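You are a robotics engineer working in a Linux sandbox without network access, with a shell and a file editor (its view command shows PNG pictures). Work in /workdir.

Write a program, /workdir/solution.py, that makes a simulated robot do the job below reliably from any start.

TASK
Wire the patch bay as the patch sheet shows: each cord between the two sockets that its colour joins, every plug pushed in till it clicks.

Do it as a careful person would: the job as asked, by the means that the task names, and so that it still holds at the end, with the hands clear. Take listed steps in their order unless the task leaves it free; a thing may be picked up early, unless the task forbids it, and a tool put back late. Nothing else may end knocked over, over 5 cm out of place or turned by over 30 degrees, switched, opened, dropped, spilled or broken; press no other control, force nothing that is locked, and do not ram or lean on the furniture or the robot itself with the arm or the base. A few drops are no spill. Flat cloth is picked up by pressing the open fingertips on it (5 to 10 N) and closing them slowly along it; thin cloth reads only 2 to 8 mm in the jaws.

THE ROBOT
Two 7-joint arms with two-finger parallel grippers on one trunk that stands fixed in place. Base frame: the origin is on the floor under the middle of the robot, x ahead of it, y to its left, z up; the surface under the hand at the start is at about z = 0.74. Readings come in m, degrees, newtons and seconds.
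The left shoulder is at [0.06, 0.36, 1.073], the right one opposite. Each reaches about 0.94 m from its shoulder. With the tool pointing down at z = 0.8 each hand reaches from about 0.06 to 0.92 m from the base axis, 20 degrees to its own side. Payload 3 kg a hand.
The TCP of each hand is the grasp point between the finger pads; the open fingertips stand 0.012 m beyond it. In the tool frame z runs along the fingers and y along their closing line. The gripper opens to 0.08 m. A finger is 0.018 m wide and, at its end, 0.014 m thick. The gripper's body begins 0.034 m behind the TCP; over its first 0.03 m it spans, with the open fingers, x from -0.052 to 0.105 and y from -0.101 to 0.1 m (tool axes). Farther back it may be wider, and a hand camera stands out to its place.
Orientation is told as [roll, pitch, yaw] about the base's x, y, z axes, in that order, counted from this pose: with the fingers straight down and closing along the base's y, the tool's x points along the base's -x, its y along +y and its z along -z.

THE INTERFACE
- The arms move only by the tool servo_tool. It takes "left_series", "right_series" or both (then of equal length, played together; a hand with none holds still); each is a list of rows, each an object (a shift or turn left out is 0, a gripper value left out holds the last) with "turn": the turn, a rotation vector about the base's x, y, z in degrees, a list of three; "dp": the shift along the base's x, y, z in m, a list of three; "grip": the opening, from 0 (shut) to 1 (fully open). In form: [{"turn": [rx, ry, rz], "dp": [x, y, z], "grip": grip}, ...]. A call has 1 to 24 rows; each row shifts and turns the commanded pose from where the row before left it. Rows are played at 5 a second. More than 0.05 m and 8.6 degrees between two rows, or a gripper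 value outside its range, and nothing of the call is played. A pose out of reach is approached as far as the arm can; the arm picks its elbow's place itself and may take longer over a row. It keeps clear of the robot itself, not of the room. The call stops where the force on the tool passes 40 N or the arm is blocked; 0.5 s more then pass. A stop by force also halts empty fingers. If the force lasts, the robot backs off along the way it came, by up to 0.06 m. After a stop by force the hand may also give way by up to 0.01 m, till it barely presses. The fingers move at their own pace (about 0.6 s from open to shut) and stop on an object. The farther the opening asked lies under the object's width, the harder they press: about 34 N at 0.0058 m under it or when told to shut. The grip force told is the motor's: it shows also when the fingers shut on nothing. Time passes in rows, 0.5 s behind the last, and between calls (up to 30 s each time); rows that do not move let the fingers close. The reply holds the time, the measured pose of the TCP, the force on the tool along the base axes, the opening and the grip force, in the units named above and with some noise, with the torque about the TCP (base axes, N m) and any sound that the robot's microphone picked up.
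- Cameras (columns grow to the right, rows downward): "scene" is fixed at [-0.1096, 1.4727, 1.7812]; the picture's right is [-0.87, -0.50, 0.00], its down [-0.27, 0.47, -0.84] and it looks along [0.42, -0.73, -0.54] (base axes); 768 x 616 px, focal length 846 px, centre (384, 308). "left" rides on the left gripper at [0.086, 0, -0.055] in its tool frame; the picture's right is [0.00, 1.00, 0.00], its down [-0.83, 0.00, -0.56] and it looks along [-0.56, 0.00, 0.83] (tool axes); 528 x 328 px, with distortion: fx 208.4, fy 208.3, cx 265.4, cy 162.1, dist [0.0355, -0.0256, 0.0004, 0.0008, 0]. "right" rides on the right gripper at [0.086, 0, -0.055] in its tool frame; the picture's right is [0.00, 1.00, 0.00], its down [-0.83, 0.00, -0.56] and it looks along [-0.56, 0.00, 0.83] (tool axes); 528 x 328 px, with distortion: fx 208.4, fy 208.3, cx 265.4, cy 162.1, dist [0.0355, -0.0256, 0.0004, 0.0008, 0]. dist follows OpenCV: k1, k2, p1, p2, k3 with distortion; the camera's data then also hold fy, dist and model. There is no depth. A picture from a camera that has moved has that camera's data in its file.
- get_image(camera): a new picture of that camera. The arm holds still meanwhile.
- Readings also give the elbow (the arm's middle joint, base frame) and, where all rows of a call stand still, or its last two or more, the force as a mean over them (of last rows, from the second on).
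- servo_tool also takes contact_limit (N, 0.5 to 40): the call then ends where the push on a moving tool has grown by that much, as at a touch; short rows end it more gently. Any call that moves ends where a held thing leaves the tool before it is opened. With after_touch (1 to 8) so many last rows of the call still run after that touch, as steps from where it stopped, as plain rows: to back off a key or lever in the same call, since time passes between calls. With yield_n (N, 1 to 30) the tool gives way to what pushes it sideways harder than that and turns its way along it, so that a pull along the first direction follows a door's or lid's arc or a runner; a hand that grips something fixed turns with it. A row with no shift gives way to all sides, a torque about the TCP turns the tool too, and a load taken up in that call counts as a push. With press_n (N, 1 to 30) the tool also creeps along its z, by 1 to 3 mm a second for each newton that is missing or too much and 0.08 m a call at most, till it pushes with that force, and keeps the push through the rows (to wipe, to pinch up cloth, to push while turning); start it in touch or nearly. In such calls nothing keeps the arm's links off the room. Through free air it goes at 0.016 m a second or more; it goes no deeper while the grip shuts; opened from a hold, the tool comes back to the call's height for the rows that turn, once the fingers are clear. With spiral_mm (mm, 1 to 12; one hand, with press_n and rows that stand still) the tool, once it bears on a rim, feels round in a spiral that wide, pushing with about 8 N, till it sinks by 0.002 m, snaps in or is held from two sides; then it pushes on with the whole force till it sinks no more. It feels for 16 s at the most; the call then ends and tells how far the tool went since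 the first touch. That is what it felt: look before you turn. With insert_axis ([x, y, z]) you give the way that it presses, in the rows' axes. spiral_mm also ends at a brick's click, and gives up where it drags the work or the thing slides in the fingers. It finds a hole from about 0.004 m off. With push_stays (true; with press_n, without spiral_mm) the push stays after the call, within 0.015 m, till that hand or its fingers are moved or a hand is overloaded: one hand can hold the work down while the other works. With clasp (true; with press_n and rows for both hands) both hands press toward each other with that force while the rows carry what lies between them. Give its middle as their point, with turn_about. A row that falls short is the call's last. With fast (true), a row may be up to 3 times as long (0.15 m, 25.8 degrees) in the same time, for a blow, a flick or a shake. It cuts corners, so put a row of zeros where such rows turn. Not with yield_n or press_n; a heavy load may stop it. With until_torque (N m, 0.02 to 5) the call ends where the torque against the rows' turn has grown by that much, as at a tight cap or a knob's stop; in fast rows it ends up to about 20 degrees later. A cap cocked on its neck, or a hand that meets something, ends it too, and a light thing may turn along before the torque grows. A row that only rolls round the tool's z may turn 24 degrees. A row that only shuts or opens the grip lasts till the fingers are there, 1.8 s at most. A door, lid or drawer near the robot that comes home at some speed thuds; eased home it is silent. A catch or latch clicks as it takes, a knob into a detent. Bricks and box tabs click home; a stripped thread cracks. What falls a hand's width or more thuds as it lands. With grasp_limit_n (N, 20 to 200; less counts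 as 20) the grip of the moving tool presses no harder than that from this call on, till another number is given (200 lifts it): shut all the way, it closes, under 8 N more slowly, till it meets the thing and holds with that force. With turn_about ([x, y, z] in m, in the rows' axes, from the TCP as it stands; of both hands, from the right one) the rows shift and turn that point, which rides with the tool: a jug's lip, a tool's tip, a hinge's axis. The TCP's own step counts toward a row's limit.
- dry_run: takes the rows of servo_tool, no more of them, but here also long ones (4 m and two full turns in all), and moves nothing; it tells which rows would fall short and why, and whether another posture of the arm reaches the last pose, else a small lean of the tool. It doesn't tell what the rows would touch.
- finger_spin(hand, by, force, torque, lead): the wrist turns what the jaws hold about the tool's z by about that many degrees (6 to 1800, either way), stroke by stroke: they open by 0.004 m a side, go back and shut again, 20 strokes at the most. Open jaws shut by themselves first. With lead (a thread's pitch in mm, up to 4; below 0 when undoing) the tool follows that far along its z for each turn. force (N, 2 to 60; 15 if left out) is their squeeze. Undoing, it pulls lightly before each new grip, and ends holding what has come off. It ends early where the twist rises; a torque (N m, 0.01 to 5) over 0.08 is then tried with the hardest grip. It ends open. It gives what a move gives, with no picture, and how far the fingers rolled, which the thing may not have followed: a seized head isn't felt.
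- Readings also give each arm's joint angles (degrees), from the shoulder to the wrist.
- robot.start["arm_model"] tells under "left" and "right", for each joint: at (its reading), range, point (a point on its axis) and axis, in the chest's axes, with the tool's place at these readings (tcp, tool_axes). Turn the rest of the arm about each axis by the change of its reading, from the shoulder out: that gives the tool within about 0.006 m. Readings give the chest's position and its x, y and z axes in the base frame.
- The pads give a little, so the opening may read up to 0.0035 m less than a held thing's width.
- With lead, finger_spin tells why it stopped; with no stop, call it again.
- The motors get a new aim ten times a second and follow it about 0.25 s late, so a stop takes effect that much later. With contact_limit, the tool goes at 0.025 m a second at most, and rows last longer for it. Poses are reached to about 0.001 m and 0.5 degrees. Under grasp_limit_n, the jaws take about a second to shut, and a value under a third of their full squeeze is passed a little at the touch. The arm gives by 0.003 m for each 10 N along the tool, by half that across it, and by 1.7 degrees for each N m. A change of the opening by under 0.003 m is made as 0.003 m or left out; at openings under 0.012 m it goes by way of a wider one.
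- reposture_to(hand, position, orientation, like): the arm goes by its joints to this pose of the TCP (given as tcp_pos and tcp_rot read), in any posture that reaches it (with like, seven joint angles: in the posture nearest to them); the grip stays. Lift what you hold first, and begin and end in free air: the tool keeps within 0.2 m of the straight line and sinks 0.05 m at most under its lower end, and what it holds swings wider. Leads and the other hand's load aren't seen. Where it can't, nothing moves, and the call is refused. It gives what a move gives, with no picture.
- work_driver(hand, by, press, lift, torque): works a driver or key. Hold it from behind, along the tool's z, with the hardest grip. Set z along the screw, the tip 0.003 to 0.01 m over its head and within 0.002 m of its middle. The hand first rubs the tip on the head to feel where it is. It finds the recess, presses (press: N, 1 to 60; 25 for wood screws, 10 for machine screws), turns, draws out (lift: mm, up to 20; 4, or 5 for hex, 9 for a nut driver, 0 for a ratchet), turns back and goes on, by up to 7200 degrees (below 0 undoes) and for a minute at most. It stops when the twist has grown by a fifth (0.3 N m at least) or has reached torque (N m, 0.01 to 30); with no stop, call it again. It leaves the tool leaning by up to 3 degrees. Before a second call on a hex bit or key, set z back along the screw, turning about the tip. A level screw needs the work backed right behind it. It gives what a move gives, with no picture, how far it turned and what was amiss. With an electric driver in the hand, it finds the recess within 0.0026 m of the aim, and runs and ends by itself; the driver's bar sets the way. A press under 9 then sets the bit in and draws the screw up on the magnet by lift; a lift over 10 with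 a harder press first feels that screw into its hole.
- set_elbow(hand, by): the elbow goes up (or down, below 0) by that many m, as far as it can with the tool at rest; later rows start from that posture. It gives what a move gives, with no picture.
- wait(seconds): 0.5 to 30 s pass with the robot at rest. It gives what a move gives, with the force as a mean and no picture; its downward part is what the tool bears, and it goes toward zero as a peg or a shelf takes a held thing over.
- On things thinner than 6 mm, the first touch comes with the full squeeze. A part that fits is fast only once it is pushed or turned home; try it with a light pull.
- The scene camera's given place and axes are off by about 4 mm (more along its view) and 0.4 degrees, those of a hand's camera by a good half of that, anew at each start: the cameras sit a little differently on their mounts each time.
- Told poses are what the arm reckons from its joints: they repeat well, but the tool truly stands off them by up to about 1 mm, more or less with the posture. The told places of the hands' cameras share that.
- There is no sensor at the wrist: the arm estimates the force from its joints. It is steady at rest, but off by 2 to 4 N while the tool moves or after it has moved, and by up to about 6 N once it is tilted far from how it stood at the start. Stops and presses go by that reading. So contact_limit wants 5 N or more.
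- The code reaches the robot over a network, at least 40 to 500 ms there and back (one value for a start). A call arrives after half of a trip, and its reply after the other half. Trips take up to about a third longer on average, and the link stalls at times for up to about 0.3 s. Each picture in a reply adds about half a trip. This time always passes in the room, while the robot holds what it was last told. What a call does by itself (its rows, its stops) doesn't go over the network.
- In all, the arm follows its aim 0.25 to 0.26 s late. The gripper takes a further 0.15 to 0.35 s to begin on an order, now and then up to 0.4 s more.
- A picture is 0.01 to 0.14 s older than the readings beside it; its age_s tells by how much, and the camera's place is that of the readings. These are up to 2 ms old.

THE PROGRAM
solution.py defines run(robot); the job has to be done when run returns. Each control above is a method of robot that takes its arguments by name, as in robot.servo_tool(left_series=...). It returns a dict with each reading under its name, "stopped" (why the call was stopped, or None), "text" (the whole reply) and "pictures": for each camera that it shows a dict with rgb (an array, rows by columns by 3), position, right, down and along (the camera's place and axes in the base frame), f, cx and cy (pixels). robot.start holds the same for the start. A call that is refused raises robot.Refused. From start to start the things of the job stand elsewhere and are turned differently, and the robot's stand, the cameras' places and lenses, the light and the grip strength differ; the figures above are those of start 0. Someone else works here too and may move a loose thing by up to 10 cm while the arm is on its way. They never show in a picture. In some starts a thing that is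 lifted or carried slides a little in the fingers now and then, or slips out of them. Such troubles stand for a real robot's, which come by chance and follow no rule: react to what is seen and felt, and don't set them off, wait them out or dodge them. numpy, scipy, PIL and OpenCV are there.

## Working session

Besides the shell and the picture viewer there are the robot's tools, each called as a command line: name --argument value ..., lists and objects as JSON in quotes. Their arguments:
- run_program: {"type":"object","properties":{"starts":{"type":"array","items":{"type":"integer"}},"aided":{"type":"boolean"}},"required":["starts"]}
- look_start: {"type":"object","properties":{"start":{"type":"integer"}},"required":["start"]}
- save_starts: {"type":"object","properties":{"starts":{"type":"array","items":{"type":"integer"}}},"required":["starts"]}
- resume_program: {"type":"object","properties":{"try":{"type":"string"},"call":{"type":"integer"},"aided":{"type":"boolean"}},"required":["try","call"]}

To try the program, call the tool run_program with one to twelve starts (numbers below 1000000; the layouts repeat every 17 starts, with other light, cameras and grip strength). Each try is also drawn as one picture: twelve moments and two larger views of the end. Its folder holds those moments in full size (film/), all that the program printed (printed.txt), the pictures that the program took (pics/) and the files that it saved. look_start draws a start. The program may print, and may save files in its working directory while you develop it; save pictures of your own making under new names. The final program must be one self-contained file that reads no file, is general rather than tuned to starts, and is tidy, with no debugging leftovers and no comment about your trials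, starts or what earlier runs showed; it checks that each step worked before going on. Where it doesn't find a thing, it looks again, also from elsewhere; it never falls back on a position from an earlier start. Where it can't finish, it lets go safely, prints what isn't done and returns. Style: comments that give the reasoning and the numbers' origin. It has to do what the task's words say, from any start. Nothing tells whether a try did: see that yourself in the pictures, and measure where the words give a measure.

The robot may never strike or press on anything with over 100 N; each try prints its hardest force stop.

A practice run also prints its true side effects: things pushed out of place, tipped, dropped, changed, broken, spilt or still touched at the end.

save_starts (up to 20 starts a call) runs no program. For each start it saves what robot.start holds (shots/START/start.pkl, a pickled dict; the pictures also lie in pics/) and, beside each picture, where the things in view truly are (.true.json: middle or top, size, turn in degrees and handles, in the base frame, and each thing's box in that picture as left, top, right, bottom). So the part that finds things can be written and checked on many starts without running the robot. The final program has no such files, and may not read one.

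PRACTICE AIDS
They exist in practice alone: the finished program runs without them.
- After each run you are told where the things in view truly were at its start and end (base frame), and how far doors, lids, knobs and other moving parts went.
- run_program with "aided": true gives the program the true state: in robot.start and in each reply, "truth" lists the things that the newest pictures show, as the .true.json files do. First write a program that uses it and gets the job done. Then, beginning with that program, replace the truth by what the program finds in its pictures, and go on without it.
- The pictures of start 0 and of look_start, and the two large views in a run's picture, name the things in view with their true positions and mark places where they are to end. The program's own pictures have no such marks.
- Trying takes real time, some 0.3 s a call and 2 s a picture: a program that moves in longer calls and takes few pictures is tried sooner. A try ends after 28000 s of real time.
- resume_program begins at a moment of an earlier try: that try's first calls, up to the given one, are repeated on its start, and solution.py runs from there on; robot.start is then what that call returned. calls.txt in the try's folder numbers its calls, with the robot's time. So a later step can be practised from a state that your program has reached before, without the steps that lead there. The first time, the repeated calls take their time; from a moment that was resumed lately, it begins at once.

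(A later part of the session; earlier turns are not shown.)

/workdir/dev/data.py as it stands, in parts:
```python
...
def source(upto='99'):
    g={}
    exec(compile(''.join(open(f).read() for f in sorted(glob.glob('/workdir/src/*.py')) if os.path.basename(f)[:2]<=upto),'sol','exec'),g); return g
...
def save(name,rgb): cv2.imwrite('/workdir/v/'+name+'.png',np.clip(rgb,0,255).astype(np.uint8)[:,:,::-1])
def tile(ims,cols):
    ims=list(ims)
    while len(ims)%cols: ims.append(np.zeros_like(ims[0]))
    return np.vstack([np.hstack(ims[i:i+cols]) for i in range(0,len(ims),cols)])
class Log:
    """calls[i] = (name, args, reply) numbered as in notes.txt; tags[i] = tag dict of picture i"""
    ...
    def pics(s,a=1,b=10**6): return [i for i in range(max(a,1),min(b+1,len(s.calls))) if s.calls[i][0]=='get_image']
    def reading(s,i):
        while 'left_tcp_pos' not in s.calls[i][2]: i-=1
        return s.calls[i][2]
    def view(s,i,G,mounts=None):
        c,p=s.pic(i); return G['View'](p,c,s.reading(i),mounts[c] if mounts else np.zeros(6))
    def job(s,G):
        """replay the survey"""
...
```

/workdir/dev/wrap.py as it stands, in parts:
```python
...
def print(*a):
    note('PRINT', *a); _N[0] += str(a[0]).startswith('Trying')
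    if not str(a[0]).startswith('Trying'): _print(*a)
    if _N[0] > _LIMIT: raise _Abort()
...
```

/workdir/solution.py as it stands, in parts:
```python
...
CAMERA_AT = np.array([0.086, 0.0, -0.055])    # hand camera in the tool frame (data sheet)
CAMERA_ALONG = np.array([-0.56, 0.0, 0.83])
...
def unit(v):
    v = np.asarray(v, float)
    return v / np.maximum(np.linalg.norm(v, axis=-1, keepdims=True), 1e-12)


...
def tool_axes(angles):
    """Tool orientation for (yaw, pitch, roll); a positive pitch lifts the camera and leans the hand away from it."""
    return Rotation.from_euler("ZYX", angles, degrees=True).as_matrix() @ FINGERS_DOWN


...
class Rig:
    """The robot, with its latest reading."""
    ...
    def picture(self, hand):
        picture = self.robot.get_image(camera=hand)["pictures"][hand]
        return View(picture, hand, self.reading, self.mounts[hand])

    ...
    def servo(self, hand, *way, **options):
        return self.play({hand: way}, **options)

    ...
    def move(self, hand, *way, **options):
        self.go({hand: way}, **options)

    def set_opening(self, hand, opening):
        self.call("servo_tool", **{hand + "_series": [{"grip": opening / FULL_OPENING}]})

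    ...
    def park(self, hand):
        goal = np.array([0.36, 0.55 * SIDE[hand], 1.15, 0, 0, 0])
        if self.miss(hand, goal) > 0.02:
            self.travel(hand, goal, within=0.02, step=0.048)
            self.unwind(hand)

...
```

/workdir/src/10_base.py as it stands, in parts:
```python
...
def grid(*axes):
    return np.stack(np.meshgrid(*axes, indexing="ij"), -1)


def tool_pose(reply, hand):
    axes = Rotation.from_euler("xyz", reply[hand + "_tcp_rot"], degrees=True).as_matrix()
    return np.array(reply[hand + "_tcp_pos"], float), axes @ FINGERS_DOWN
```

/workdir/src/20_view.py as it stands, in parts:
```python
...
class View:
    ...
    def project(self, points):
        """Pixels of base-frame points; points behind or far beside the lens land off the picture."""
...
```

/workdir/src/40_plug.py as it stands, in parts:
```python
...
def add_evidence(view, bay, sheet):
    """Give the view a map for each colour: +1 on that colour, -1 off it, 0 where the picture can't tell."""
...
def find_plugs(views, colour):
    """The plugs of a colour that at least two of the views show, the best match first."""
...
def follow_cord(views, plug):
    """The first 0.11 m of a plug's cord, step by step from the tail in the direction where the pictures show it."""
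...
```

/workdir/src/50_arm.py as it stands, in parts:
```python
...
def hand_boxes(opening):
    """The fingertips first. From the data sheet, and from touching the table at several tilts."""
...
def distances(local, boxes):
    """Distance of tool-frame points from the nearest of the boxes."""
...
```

View /workdir/v/m1.png

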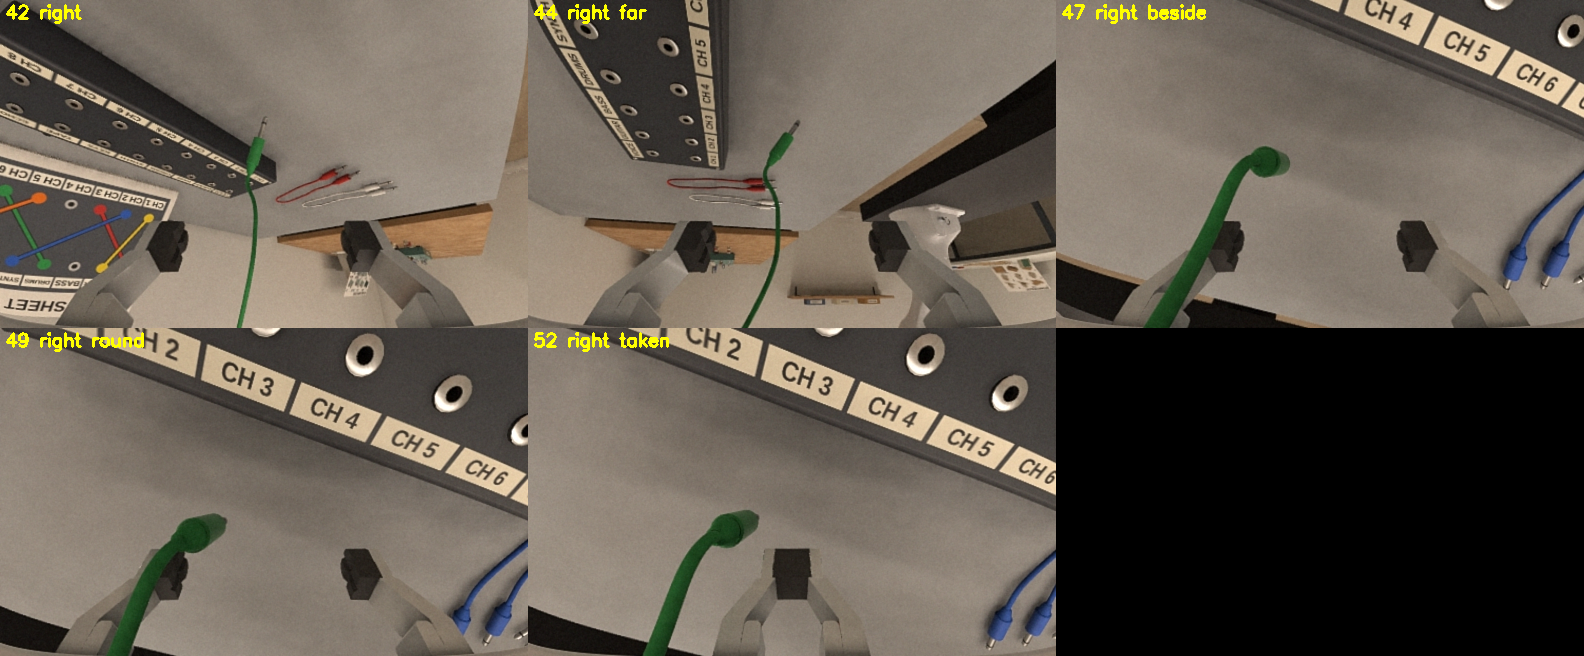

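View /workdir/v/m.png

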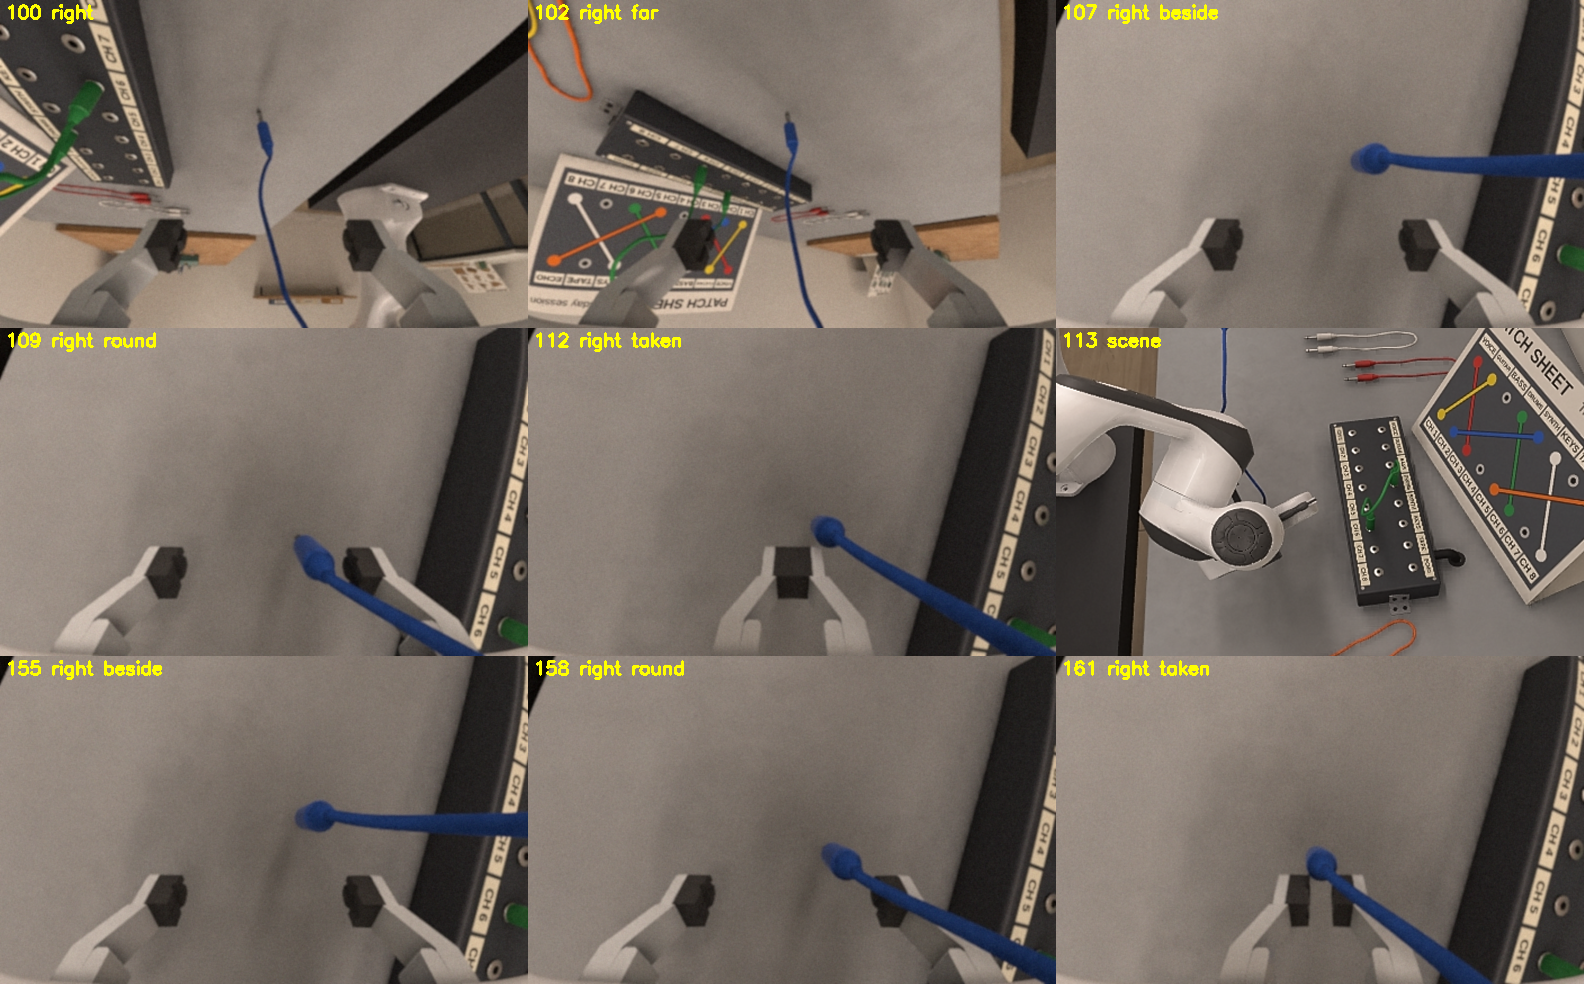

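```bash
cd /workdir && cat dev/data.py && cat dev/h1.py && cat dev/o8.py && grep -n "BAY_HALF\|ROW_GAP\|PITCH =" src/30_bay.py | head -5
```

```text
import pickle,glob,os,sys
import numpy as np, cv2
np.set_printoptions(precision=4,suppress=True,linewidth=170)
def source(upto='99'):
    g={}
    exec(compile(''.join(open(f).read() for f in sorted(glob.glob('/workdir/src/*.py')) if os.path.basename(f)[:2]<=upto),'sol','exec'),g); return g
from scipy.spatial.transform import Rotation
def survey(s,G):
    d=glob.glob(f'/workdir/runs/00[67]_start{s}')[0]; out=[]
    st=pickle.load(open(f'/workdir/shots/{s}/start.pkl','rb'))
    for f in sorted(glob.glob(d+'/shot*.pkl')):
        p=pickle.load(open(f,'rb')); h=p['cam']
        v0=G['View'](st['pictures'][h],h,st,np.zeros(6)); v=G['View'](p,h,st,np.zeros(6))
        T=v.axes.T@v0.axes@v0.tool; t=v.place+v.axes.T@v0.axes@(v0.tcp-v0.place)
        rd={h+'_tcp_pos':t,h+'_tcp_rot':Rotation.from_matrix(T@G['FINGERS_DOWN']).as_euler('xyz',degrees=True),h+'_gripper_width':0.08}
        v=G['View'](p,h,rd,np.zeros(6)); v.tag=p['tag']; v.truth=p['read']['truth']; out.append(v)
    return out
def save(name,rgb): cv2.imwrite('/workdir/v/'+name+'.png',np.clip(rgb,0,255).astype(np.uint8)[:,:,::-1])
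def tile(ims,cols):
    ims=list(ims)
    while len(ims)%cols: ims.append(np.zeros_like(ims[0]))
    return np.vstack([np.hstack(ims[i:i+cols]) for i in range(0,len(ims),cols)])
class Log:
    """calls[i] = (name, args, reply) numbered as in notes.txt; tags[i] = tag dict of picture i"""
    def __init__(s,run):
        s.dir=glob.glob(f'/workdir/runs/{run}*')[0]; s.calls=[]; s.tags={}
        with open(s.dir+'/log.pkl','rb') as f:
            while True:
                try: c=pickle.load(f)
                except Exception: break
                if c[0]=='tag': s.tags[len(s.calls)-1]=c[1]
                else: s.calls.append(c)
    def pic(s,i):
        c,p=next(iter(s.calls[i][2]['pictures'].items())); return c,dict(p,rgb=cv2.imdecode(p['rgb'],1))
    def pics(s,a=1,b=10**6): return [i for i in range(max(a,1),min(b+1,len(s.calls))) if s.calls[i][0]=='get_image']
    def reading(s,i):
        while 'left_tcp_pos' not in s.calls[i][2]: i-=1
        return s.calls[i][2]
    def view(s,i,G,mounts=None):
        c,p=s.pic(i); return G['View'](p,c,s.reading(i),mounts[c] if mounts else np.zeros(6))
    def job(s,G):
        """replay the survey"""
        class Fake:
            start=s.calls[0][2]; Refused=KeyError; n=0
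            def __getattr__(f,name):
                def call(**k):
                    f.n+=1; nm,a,r=s.calls[f.n]
                    assert nm==name,(f.n,nm,name)
                    return dict(r,pictures={c:dict(p,rgb=cv2.imdecode(p['rgb'],1)) for c,p in r['pictures'].items()})
                return call
            def tag(f,*a): pass
        j=G['Job'](Fake()); j.survey(); return j
from data import *
G=source(); globals().update({k:v for k,v in G.items() if not k.startswith('__')})
G['note']=lambda *a:None
np.set_printoptions(precision=1)
def follow(views,plug):
    p,d=plug.at(TAIL),-plug.pin; out=[p]
    for i in range(14):
        a=unit(np.cross(d,[1,.1,0])); b=np.cross(d,a); g=grid(*[np.linspace(-.5,.5,21)]*2).reshape(-1,2)
        D=unit(d+g[:,:1]*a+g[:,1:]*b); c=p+.008*D
        sc=sum(v.look_up(cv2.GaussianBlur(v.evidence[plug.colour],(0,0),1.2),c) for v in views)-.5*(g**2).sum(1)
        k=sc.argmax(); p,d=c[k],unit(D[k]+d); out.append(p)
    return np.array(out)
for run,col,ids,op in (('013_start11','green',(41,43,45),49),('013_start11','blue',(113,115,117),121),('013_start0','green',(96,98,100),105)):
    L=Log(run); j=L.job(G); V=[L.view(i,G,j.rig.mounts) for i in ids]
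    for v in V: add_evidence(v,j.bay,j.sheet)
    plug=max([p for p in find_plugs(V,col) if p.middle[0]<j.bay.origin[0]-.1],key=lambda p:p.score); C=follow(V,plug); o=L.view(op,G,j.rig.mounts)
    print(run,col,plug.score); loc=(C-o.tcp)@o.tool*1e3; print(loc.T)
from data import *
G=source('60'); globals().update({k:v for k,v in G.items() if not k.startswith('__')})
lay,wiring=pickle.load(open('dev/lay.pkl','rb'))
def hold(sl,off=.006):
    s=np.radians(sl); pin,out=np.array([np.sin(s),0,np.cos(s)]),np.sign(sl)*np.array([np.cos(s),0,-np.sin(s)])
    return Plug('x',.011*pin-off*out,pin)
SL=float(sys.argv[1])
for s in map(int,sys.argv[2:]):
    o,y,so,sy=lay[s]; bay=Bay(*o,y); sheet=Sheet(*so,sy,30); st=pickle.load(open(f'shots/{s}/start.pkl','rb'))
    arms={h:Arm(st,h) for h in SIDE}; seated={}; print('layout',s,o[:2].round(2))
    spot=np.array([max(o[0]-.2,.43),o[1]/2,TABLE+.047])
    for h in SIDE:
        T=np.array([-90,-75,-60,-45,195,210,225,240,255.]); P=holding(hold(SL),spot,-SIDE[h]*T,0); r=Room(bay,sheet,{})
        print('  hang',h,' '.join(f'{t:.0f}:{min(x,99):.0f}' for t,x in zip(T,arms[h].strain(P))))
    for c,a,b in working_order(wiring):
        hs=['left','right'][::1 if a[1]<4 else -1]; out=[]
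        for h,k,T in zip(hs,(a,b),([-90,-75,-60,-45],[150,165,180,195,210,225])):
            room=Room(bay,sheet,seated); P=holding(hold(SL),bay.socket(k)+SHOULDER*UP,-SIDE[h]*np.array(T,float),0); A=shifted(P,.06*UP)
            cl=np.minimum(room.clearance(P,.021),room.clearance(A,.021)); sn=np.maximum(arms[h].strain(P),arms[h].strain(A)); br=room.brushing(P,.021); seated[k]=c
            out.append(f"{h[0].upper()}{'bf'[k[0]]}{k[1]+1} "+' '.join(f'{1e3*c:2.0f}/{min(t,99):.0f}/{r:.0f}' for c,t,r in zip(cl,sn,br)))
        print('  ',' | '.join(out))
9:PITCH, ROW_GAP = 0.043, 0.056                 # socket spacing, measured in pictures like all sizes here
10:BAY_HALF = np.array([0.066, 0.185])           # half depth and half length of the case
34:        return self.world([(0.5 - row) * ROW_GAP, ((COLUMNS - 1) / 2 - column) * PITCH, 0])
58:        case = (x < BAY_HALF[0]) & (y < BAY_HALF[1])
59:        rim = (x < BAY_HALF[0]) & (y < BAY_HALF[1] + 0.03) & ~case
```

```bash
cd /workdir && cat > dev/h2.py <<'E'
from data import *
G=source(); globals().update({k:v for k,v in G.items() if not k.startswith('__')})
G['note']=lambda *a:None
np.set_printoptions(precision=0,linewidth=200)
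for run,cases in (('014_start0',[('green',42,44,47,49,52),('blue',102,104,107,109,113),('blue',128,130,134,136,139)]),('014_start3',[('green',42,44,47,49,52)]),
   ('014_start11',[('blue',110,112,116,118,121)]),('014_start13',[('green',41,43,46,48,52),('blue',100,102,107,109,112),('blue',148,150,155,158,161)])):
    L=Log(run); j=L.job(G)
    for col,a,b,*ids in cases:
        V=[L.view(i,G,j.rig.mounts) for i in (a,b)]
        for v in V: add_evidence(v,j.bay,j.sheet)
        plug=max([p for p in find_plugs(V,col) if p.middle[0]<j.bay.origin[0]-.1 and p.middle[2]>.77],key=lambda p:p.score); C=follow_cord(V,plug)
        print(run,col,a)
        for i in ids:
            o=L.view(i,G,j.rig.mounts); loc=(C-o.tcp)@o.tool
            print('   ',i,np.array([distances(loc[None],[b]).min() for b in hand_boxes(.08)[1:]])*1e3)
            if i==ids[1]: print(loc.T*1e3)
E
python dev/h2.py
```

```text
014_start0 green 42
    47 [40. 42. 34. 56.  2.  0. 41.]
    49 [16. 18.  3. 24. 36.  0. 10.]
[[ 14.  19.  21.  21.  23.  26.  29.  34.  35.  38.  41.  45.  46.  52.  56.]
 [-28. -32. -33. -32. -32. -31. -30. -29. -26. -23. -19. -13.  -6.  -2.   4.]
 [-10. -16. -24. -31. -39. -47. -54. -61. -68. -74. -80. -85. -89. -91. -96.]]
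    52 [28. 30.  3. 23. 36.  0. 10.]
014_start0 blue 102
    107 [42. 48. 43. 65. 13.  5. 26.]
    109 [21. 23.  9. 32. 41.  7.  0.]
[[  15.   20.   24.   28.   31.   34.   36.   37.   38.   39.   40.   40.   41.   43.   44.]
 [  24.   27.   28.   28.   29.   29.   29.   28.   27.   25.   23.   22.   21.   20.   18.]
 [ -11.  -16.  -23.  -30.  -37.  -44.  -52.  -60.  -68.  -76.  -83.  -91.  -99. -107. -115.]]
    113 [33. 35.  9. 32. 39.  0.  0.]
014_start0 blue 128
    134 [43. 49. 44. 67. 21. 43. 87.]
    136 [21. 25. 10. 31. 13. 16. 54.]
[[ 13.  17.  22.  29.  36.  43.  51.  58.  64.  70.  77.  83.  89.  96. 102.]
 [ 24.  24.  24.  24.  24.  24.  24.  25.  25.  25.  26.  26.  27.  27.  28.]
 [-11. -18. -24. -29. -32. -36. -39. -43. -47. -52. -56. -61. -67. -71. -76.]]
    139 [36. 39. 11. 32.  0.  8. 54.]
014_start3 green 42
    47 [35. 32. 18. 38. 40. 18.  6.]
    49 [21. 21.  0.  9. 66. 17.  0.]
[[  14.   18.   19.   18.   14.   10.    9.    9.   10.   11.   11.   12.   15.   18.   21.]
 [ -24.  -24.  -25.  -27.  -28.  -28.  -30.  -30.  -30.  -31.  -30.  -30.  -30.  -31.  -31.]
 [ -12.  -19.  -26.  -34.  -41.  -48.  -56.  -64.  -72.  -80.  -88.  -96. -103. -111. -118.]]
    52 [35. 35.  0. 10. 64.  3.  0.]
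014_start11 blue 110
    116 [43. 48. 44. 66.  4. 19. 68.]
    118 [20. 23.  8. 30. 15.  5. 31.]
[[ 14.  18.  22.  27.  33.  39.  44.  49.  54.  59.  64.  69.  74.  79.  84.]
 [ 26.  27.  27.  26.  25.  25.  24.  24.  22.  22.  22.  21.  19.  18.  18.]
 [-11. -18. -25. -31. -37. -42. -48. -54. -60. -66. -72. -79. -85. -91. -97.]]
    121 [33. 36.  8. 31. 13.  0. 32.]
014_start13 green 41
    46 [41. 46. 42. 64.  0.  0. 45.]
    48 [17. 19.  8. 30. 35.  0. 11.]
[[  14.   18.   23.   27.   30.   33.   35.   37.   39.   40.   45.   49.   53.   56.   59.]
 [ -29.  -30.  -32.  -34.  -35.  -34.  -33.  -31.  -29.  -24.  -21.  -18.  -13.   -8.   -4.]
 [ -11.  -18.  -24.  -31.  -38.  -45.  -53.  -60.  -68.  -74.  -80.  -85.  -91.  -97. -102.]]
    52 [31. 32.  8. 31. 35.  0. 11.]
014_start13 blue 100
    107 [41. 44. 40. 63. 27. 29. 58.]
    109 [18. 19.  6. 29. 35. 27. 24.]
[[ 15.  18.  21.  24.  28.  33.  37.  41.  46.  51.  56.  60.  65.  70.  75.]
 [ 23.  27.  32.  35.  38.  41.  43.  43.  44.  43.  43.  42.  41.  40.  40.]
 [-11. -17. -23. -29. -35. -41. -48. -55. -61. -68. -74. -80. -87. -93. -99.]]
    112 [29. 28.  6. 28. 27. 14. 23.]
014_start13 blue 148
    155 [41. 44. 40. 63. 28. 30. 58.]
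    158 [17. 17.  5. 28. 36. 28. 23.]
[[ 13.  17.  20.  23.  27.  31.  36.  40.  45.  50.  54.  59.  64.  69.  74.]
 [ 24.  28.  32.  36.  39.  41.  44.  44.  44.  44.  43.  43.  42.  42.  41.]
 [-11. -17. -23. -29. -36. -42. -47. -54. -61. -67. -74. -80. -86. -93. -99.]]
    161 [30. 29.  5. 28. 27. 14. 22.]
```

```bash
cd /workdir && cat dev/build.sh && cat > dev/exp_hand.py <<'E'

def run(robot):
    rig = Rig(robot)
    rig.park('right')
    P = np.array([0.5, 0.12, 0.95])
    rig.move('left', np.r_[P, 0, 0, 0])
    ang = np.array([90., -45, 0]); aim = P + [0, 0, 0.06]
    def look(d=0.25, ang=ang, off=0):
        pose = np.r_[aim + off - tool_axes(ang) @ (d * unit(CAMERA_ALONG) + CAMERA_AT), ang]
        rig.servo('right', pose); rig.picture('right')
    look(0.3); look(0.24)
    for yaw in (-45, -90, -135, -180):
        rig.move('left', np.r_[P, yaw, 0, 0]); rig.picture('right')
    rig.set_opening('left', 0.014); rig.picture('right')
    for yaw in (-90, 0, 45, 80):
        rig.move('left', np.r_[P, yaw, 0, 0]); rig.picture('right')
    rig.move('left', np.r_[P + [0, 0.03, 0.06], -90, 0, 0], opening=0.08)
    rig.move('left', np.r_[P + [0, 0.03, 0.06], -90, -60, 0]); rig.picture('right')
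E
cat src/*.py dev/exp_hand.py dev/wrap.py > solution.py
```

```text
#!/bin/bash
cd /workdir; cat src/*.py dev/wrap.py > solution.py; python -c "import ast;ast.parse(open('solution.py').read())"; wc -l solution.py
```

run_program --starts '[0]' --aided true

```text
start 0: the program ran to its end; ended at 39 s after 28 calls; force stops 0; side effects: none; picture: runs/015_start0/film.png
truly, at the start (base frame, m): green patch cord middle [0.548, 0.263, 0.744]; green cord plug middle [0.44, 0.234, 0.747], turned 58.0 degrees; green cord plug middle [0.463, 0.269, 0.747], turned 63.0 degrees; red patch cord middle [0.63, 0.46, 0.743]; red cord plug middle [0.514, 0.408, 0.747], turned -76.0 degrees; red cord plug middle [0.503, 0.448, 0.747], turned 105.0 degrees; white patch cord middle [0.813, 0.55, 0.743]; white cord plug middle [0.686, 0.532, 0.747], turned 90.0 degrees; white cord plug middle [0.687, 0.574, 0.747], turned -92.0 degrees; blue patch cord middle [0.606, -0.113, 0.744]; blue cord plug middle [0.493, -0.139, 0.747], turned -68.0 degrees; blue cord plug middle [0.477, -0.101, 0.747], turned 113.0 degrees; orange patch cord middle [0.604, -0.218, 0.743]; orange cord plug middle [0.487, -0.268, 0.747], turned -77.0 degrees; orange cord plug middle [0.477, -0.228, 0.747], turned 104.0 degrees; yellow patch cord middle [0.585, -0.418, 0.743]
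truly, at the end (base frame, m): green patch cord middle [0.548, 0.263, 0.744]; green cord plug middle [0.44, 0.234, 0.747], turned 58.0 degrees; green cord plug middle [0.463, 0.269, 0.747], turned 63.0 degrees; red patch cord middle [0.63, 0.46, 0.743]; red cord plug middle [0.514, 0.408, 0.747], turned -76.0 degrees; red cord plug middle [0.503, 0.448, 0.747], turned 105.0 degrees; white patch cord middle [0.813, 0.55, 0.743]; white cord plug middle [0.686, 0.532, 0.747], turned 90.0 degrees; white cord plug middle [0.687, 0.574, 0.747], turned -92.0 degrees; blue patch cord middle [0.606, -0.113, 0.744]; blue cord plug middle [0.493, -0.139, 0.747], turned -68.0 degrees; blue cord plug middle [0.477, -0.101, 0.747], turned 113.0 degrees; orange patch cord middle [0.604, -0.218, 0.743]; orange cord plug middle [0.487, -0.268, 0.747], turned -77.0 degrees; orange cord plug middle [0.477, -0.228, 0.747], turned 104.0 degrees; yellow patch cord middle [0.585, -0.418, 0.743]
```

```bash
cd /workdir && cat > dev/hb.py <<'E'
from data import *
G=source(); globals().update({k:v for k,v in G.items() if not k.startswith('__')})
L=Log('015_start0'); ims=[]
sel=[L.pics()[int(k)] for k in sys.argv[1].split(',')]; K=float(sys.argv[2])
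for i in sel:
    v=L.view(i,G); tcp,T=tool_pose(L.reading(i),'left'); im=cv2.rotate(cv2.resize(v.rgb,None,fx=K,fy=K,interpolation=cv2.INTER_CUBIC),cv2.ROTATE_180); im=np.clip(im*1.3,0,255).astype(np.uint8).copy()
    if len(sys.argv)>3:
      for m,h,A in hand_boxes(L.reading(i)['left_gripper_width']):
        c=m+(grid(*[(-1,1)]*3).reshape(-1,3)*h)@A.T
        for s in (1,-1):
            p=(np.array([528,328])-v.project(tcp+(c*[1,s,1])@T.T)-.5)*K
            for a in range(8):
                for b in (1,2,4):
                    if not a&b: cv2.line(im,tuple(p[a].astype(int)),tuple(p[a|b].astype(int)),(0,255,0),1)
    ims.append(im[:,int(64*K):int(464*K)])
save('m',tile(ims,2))
E
python dev/hb.py 1,2,3,4,5,11 1.9; cp v/m.png v/m1.png; python dev/hb.py 1,2,3,4,5,11 1.9 b
```

```text
(no output)
```

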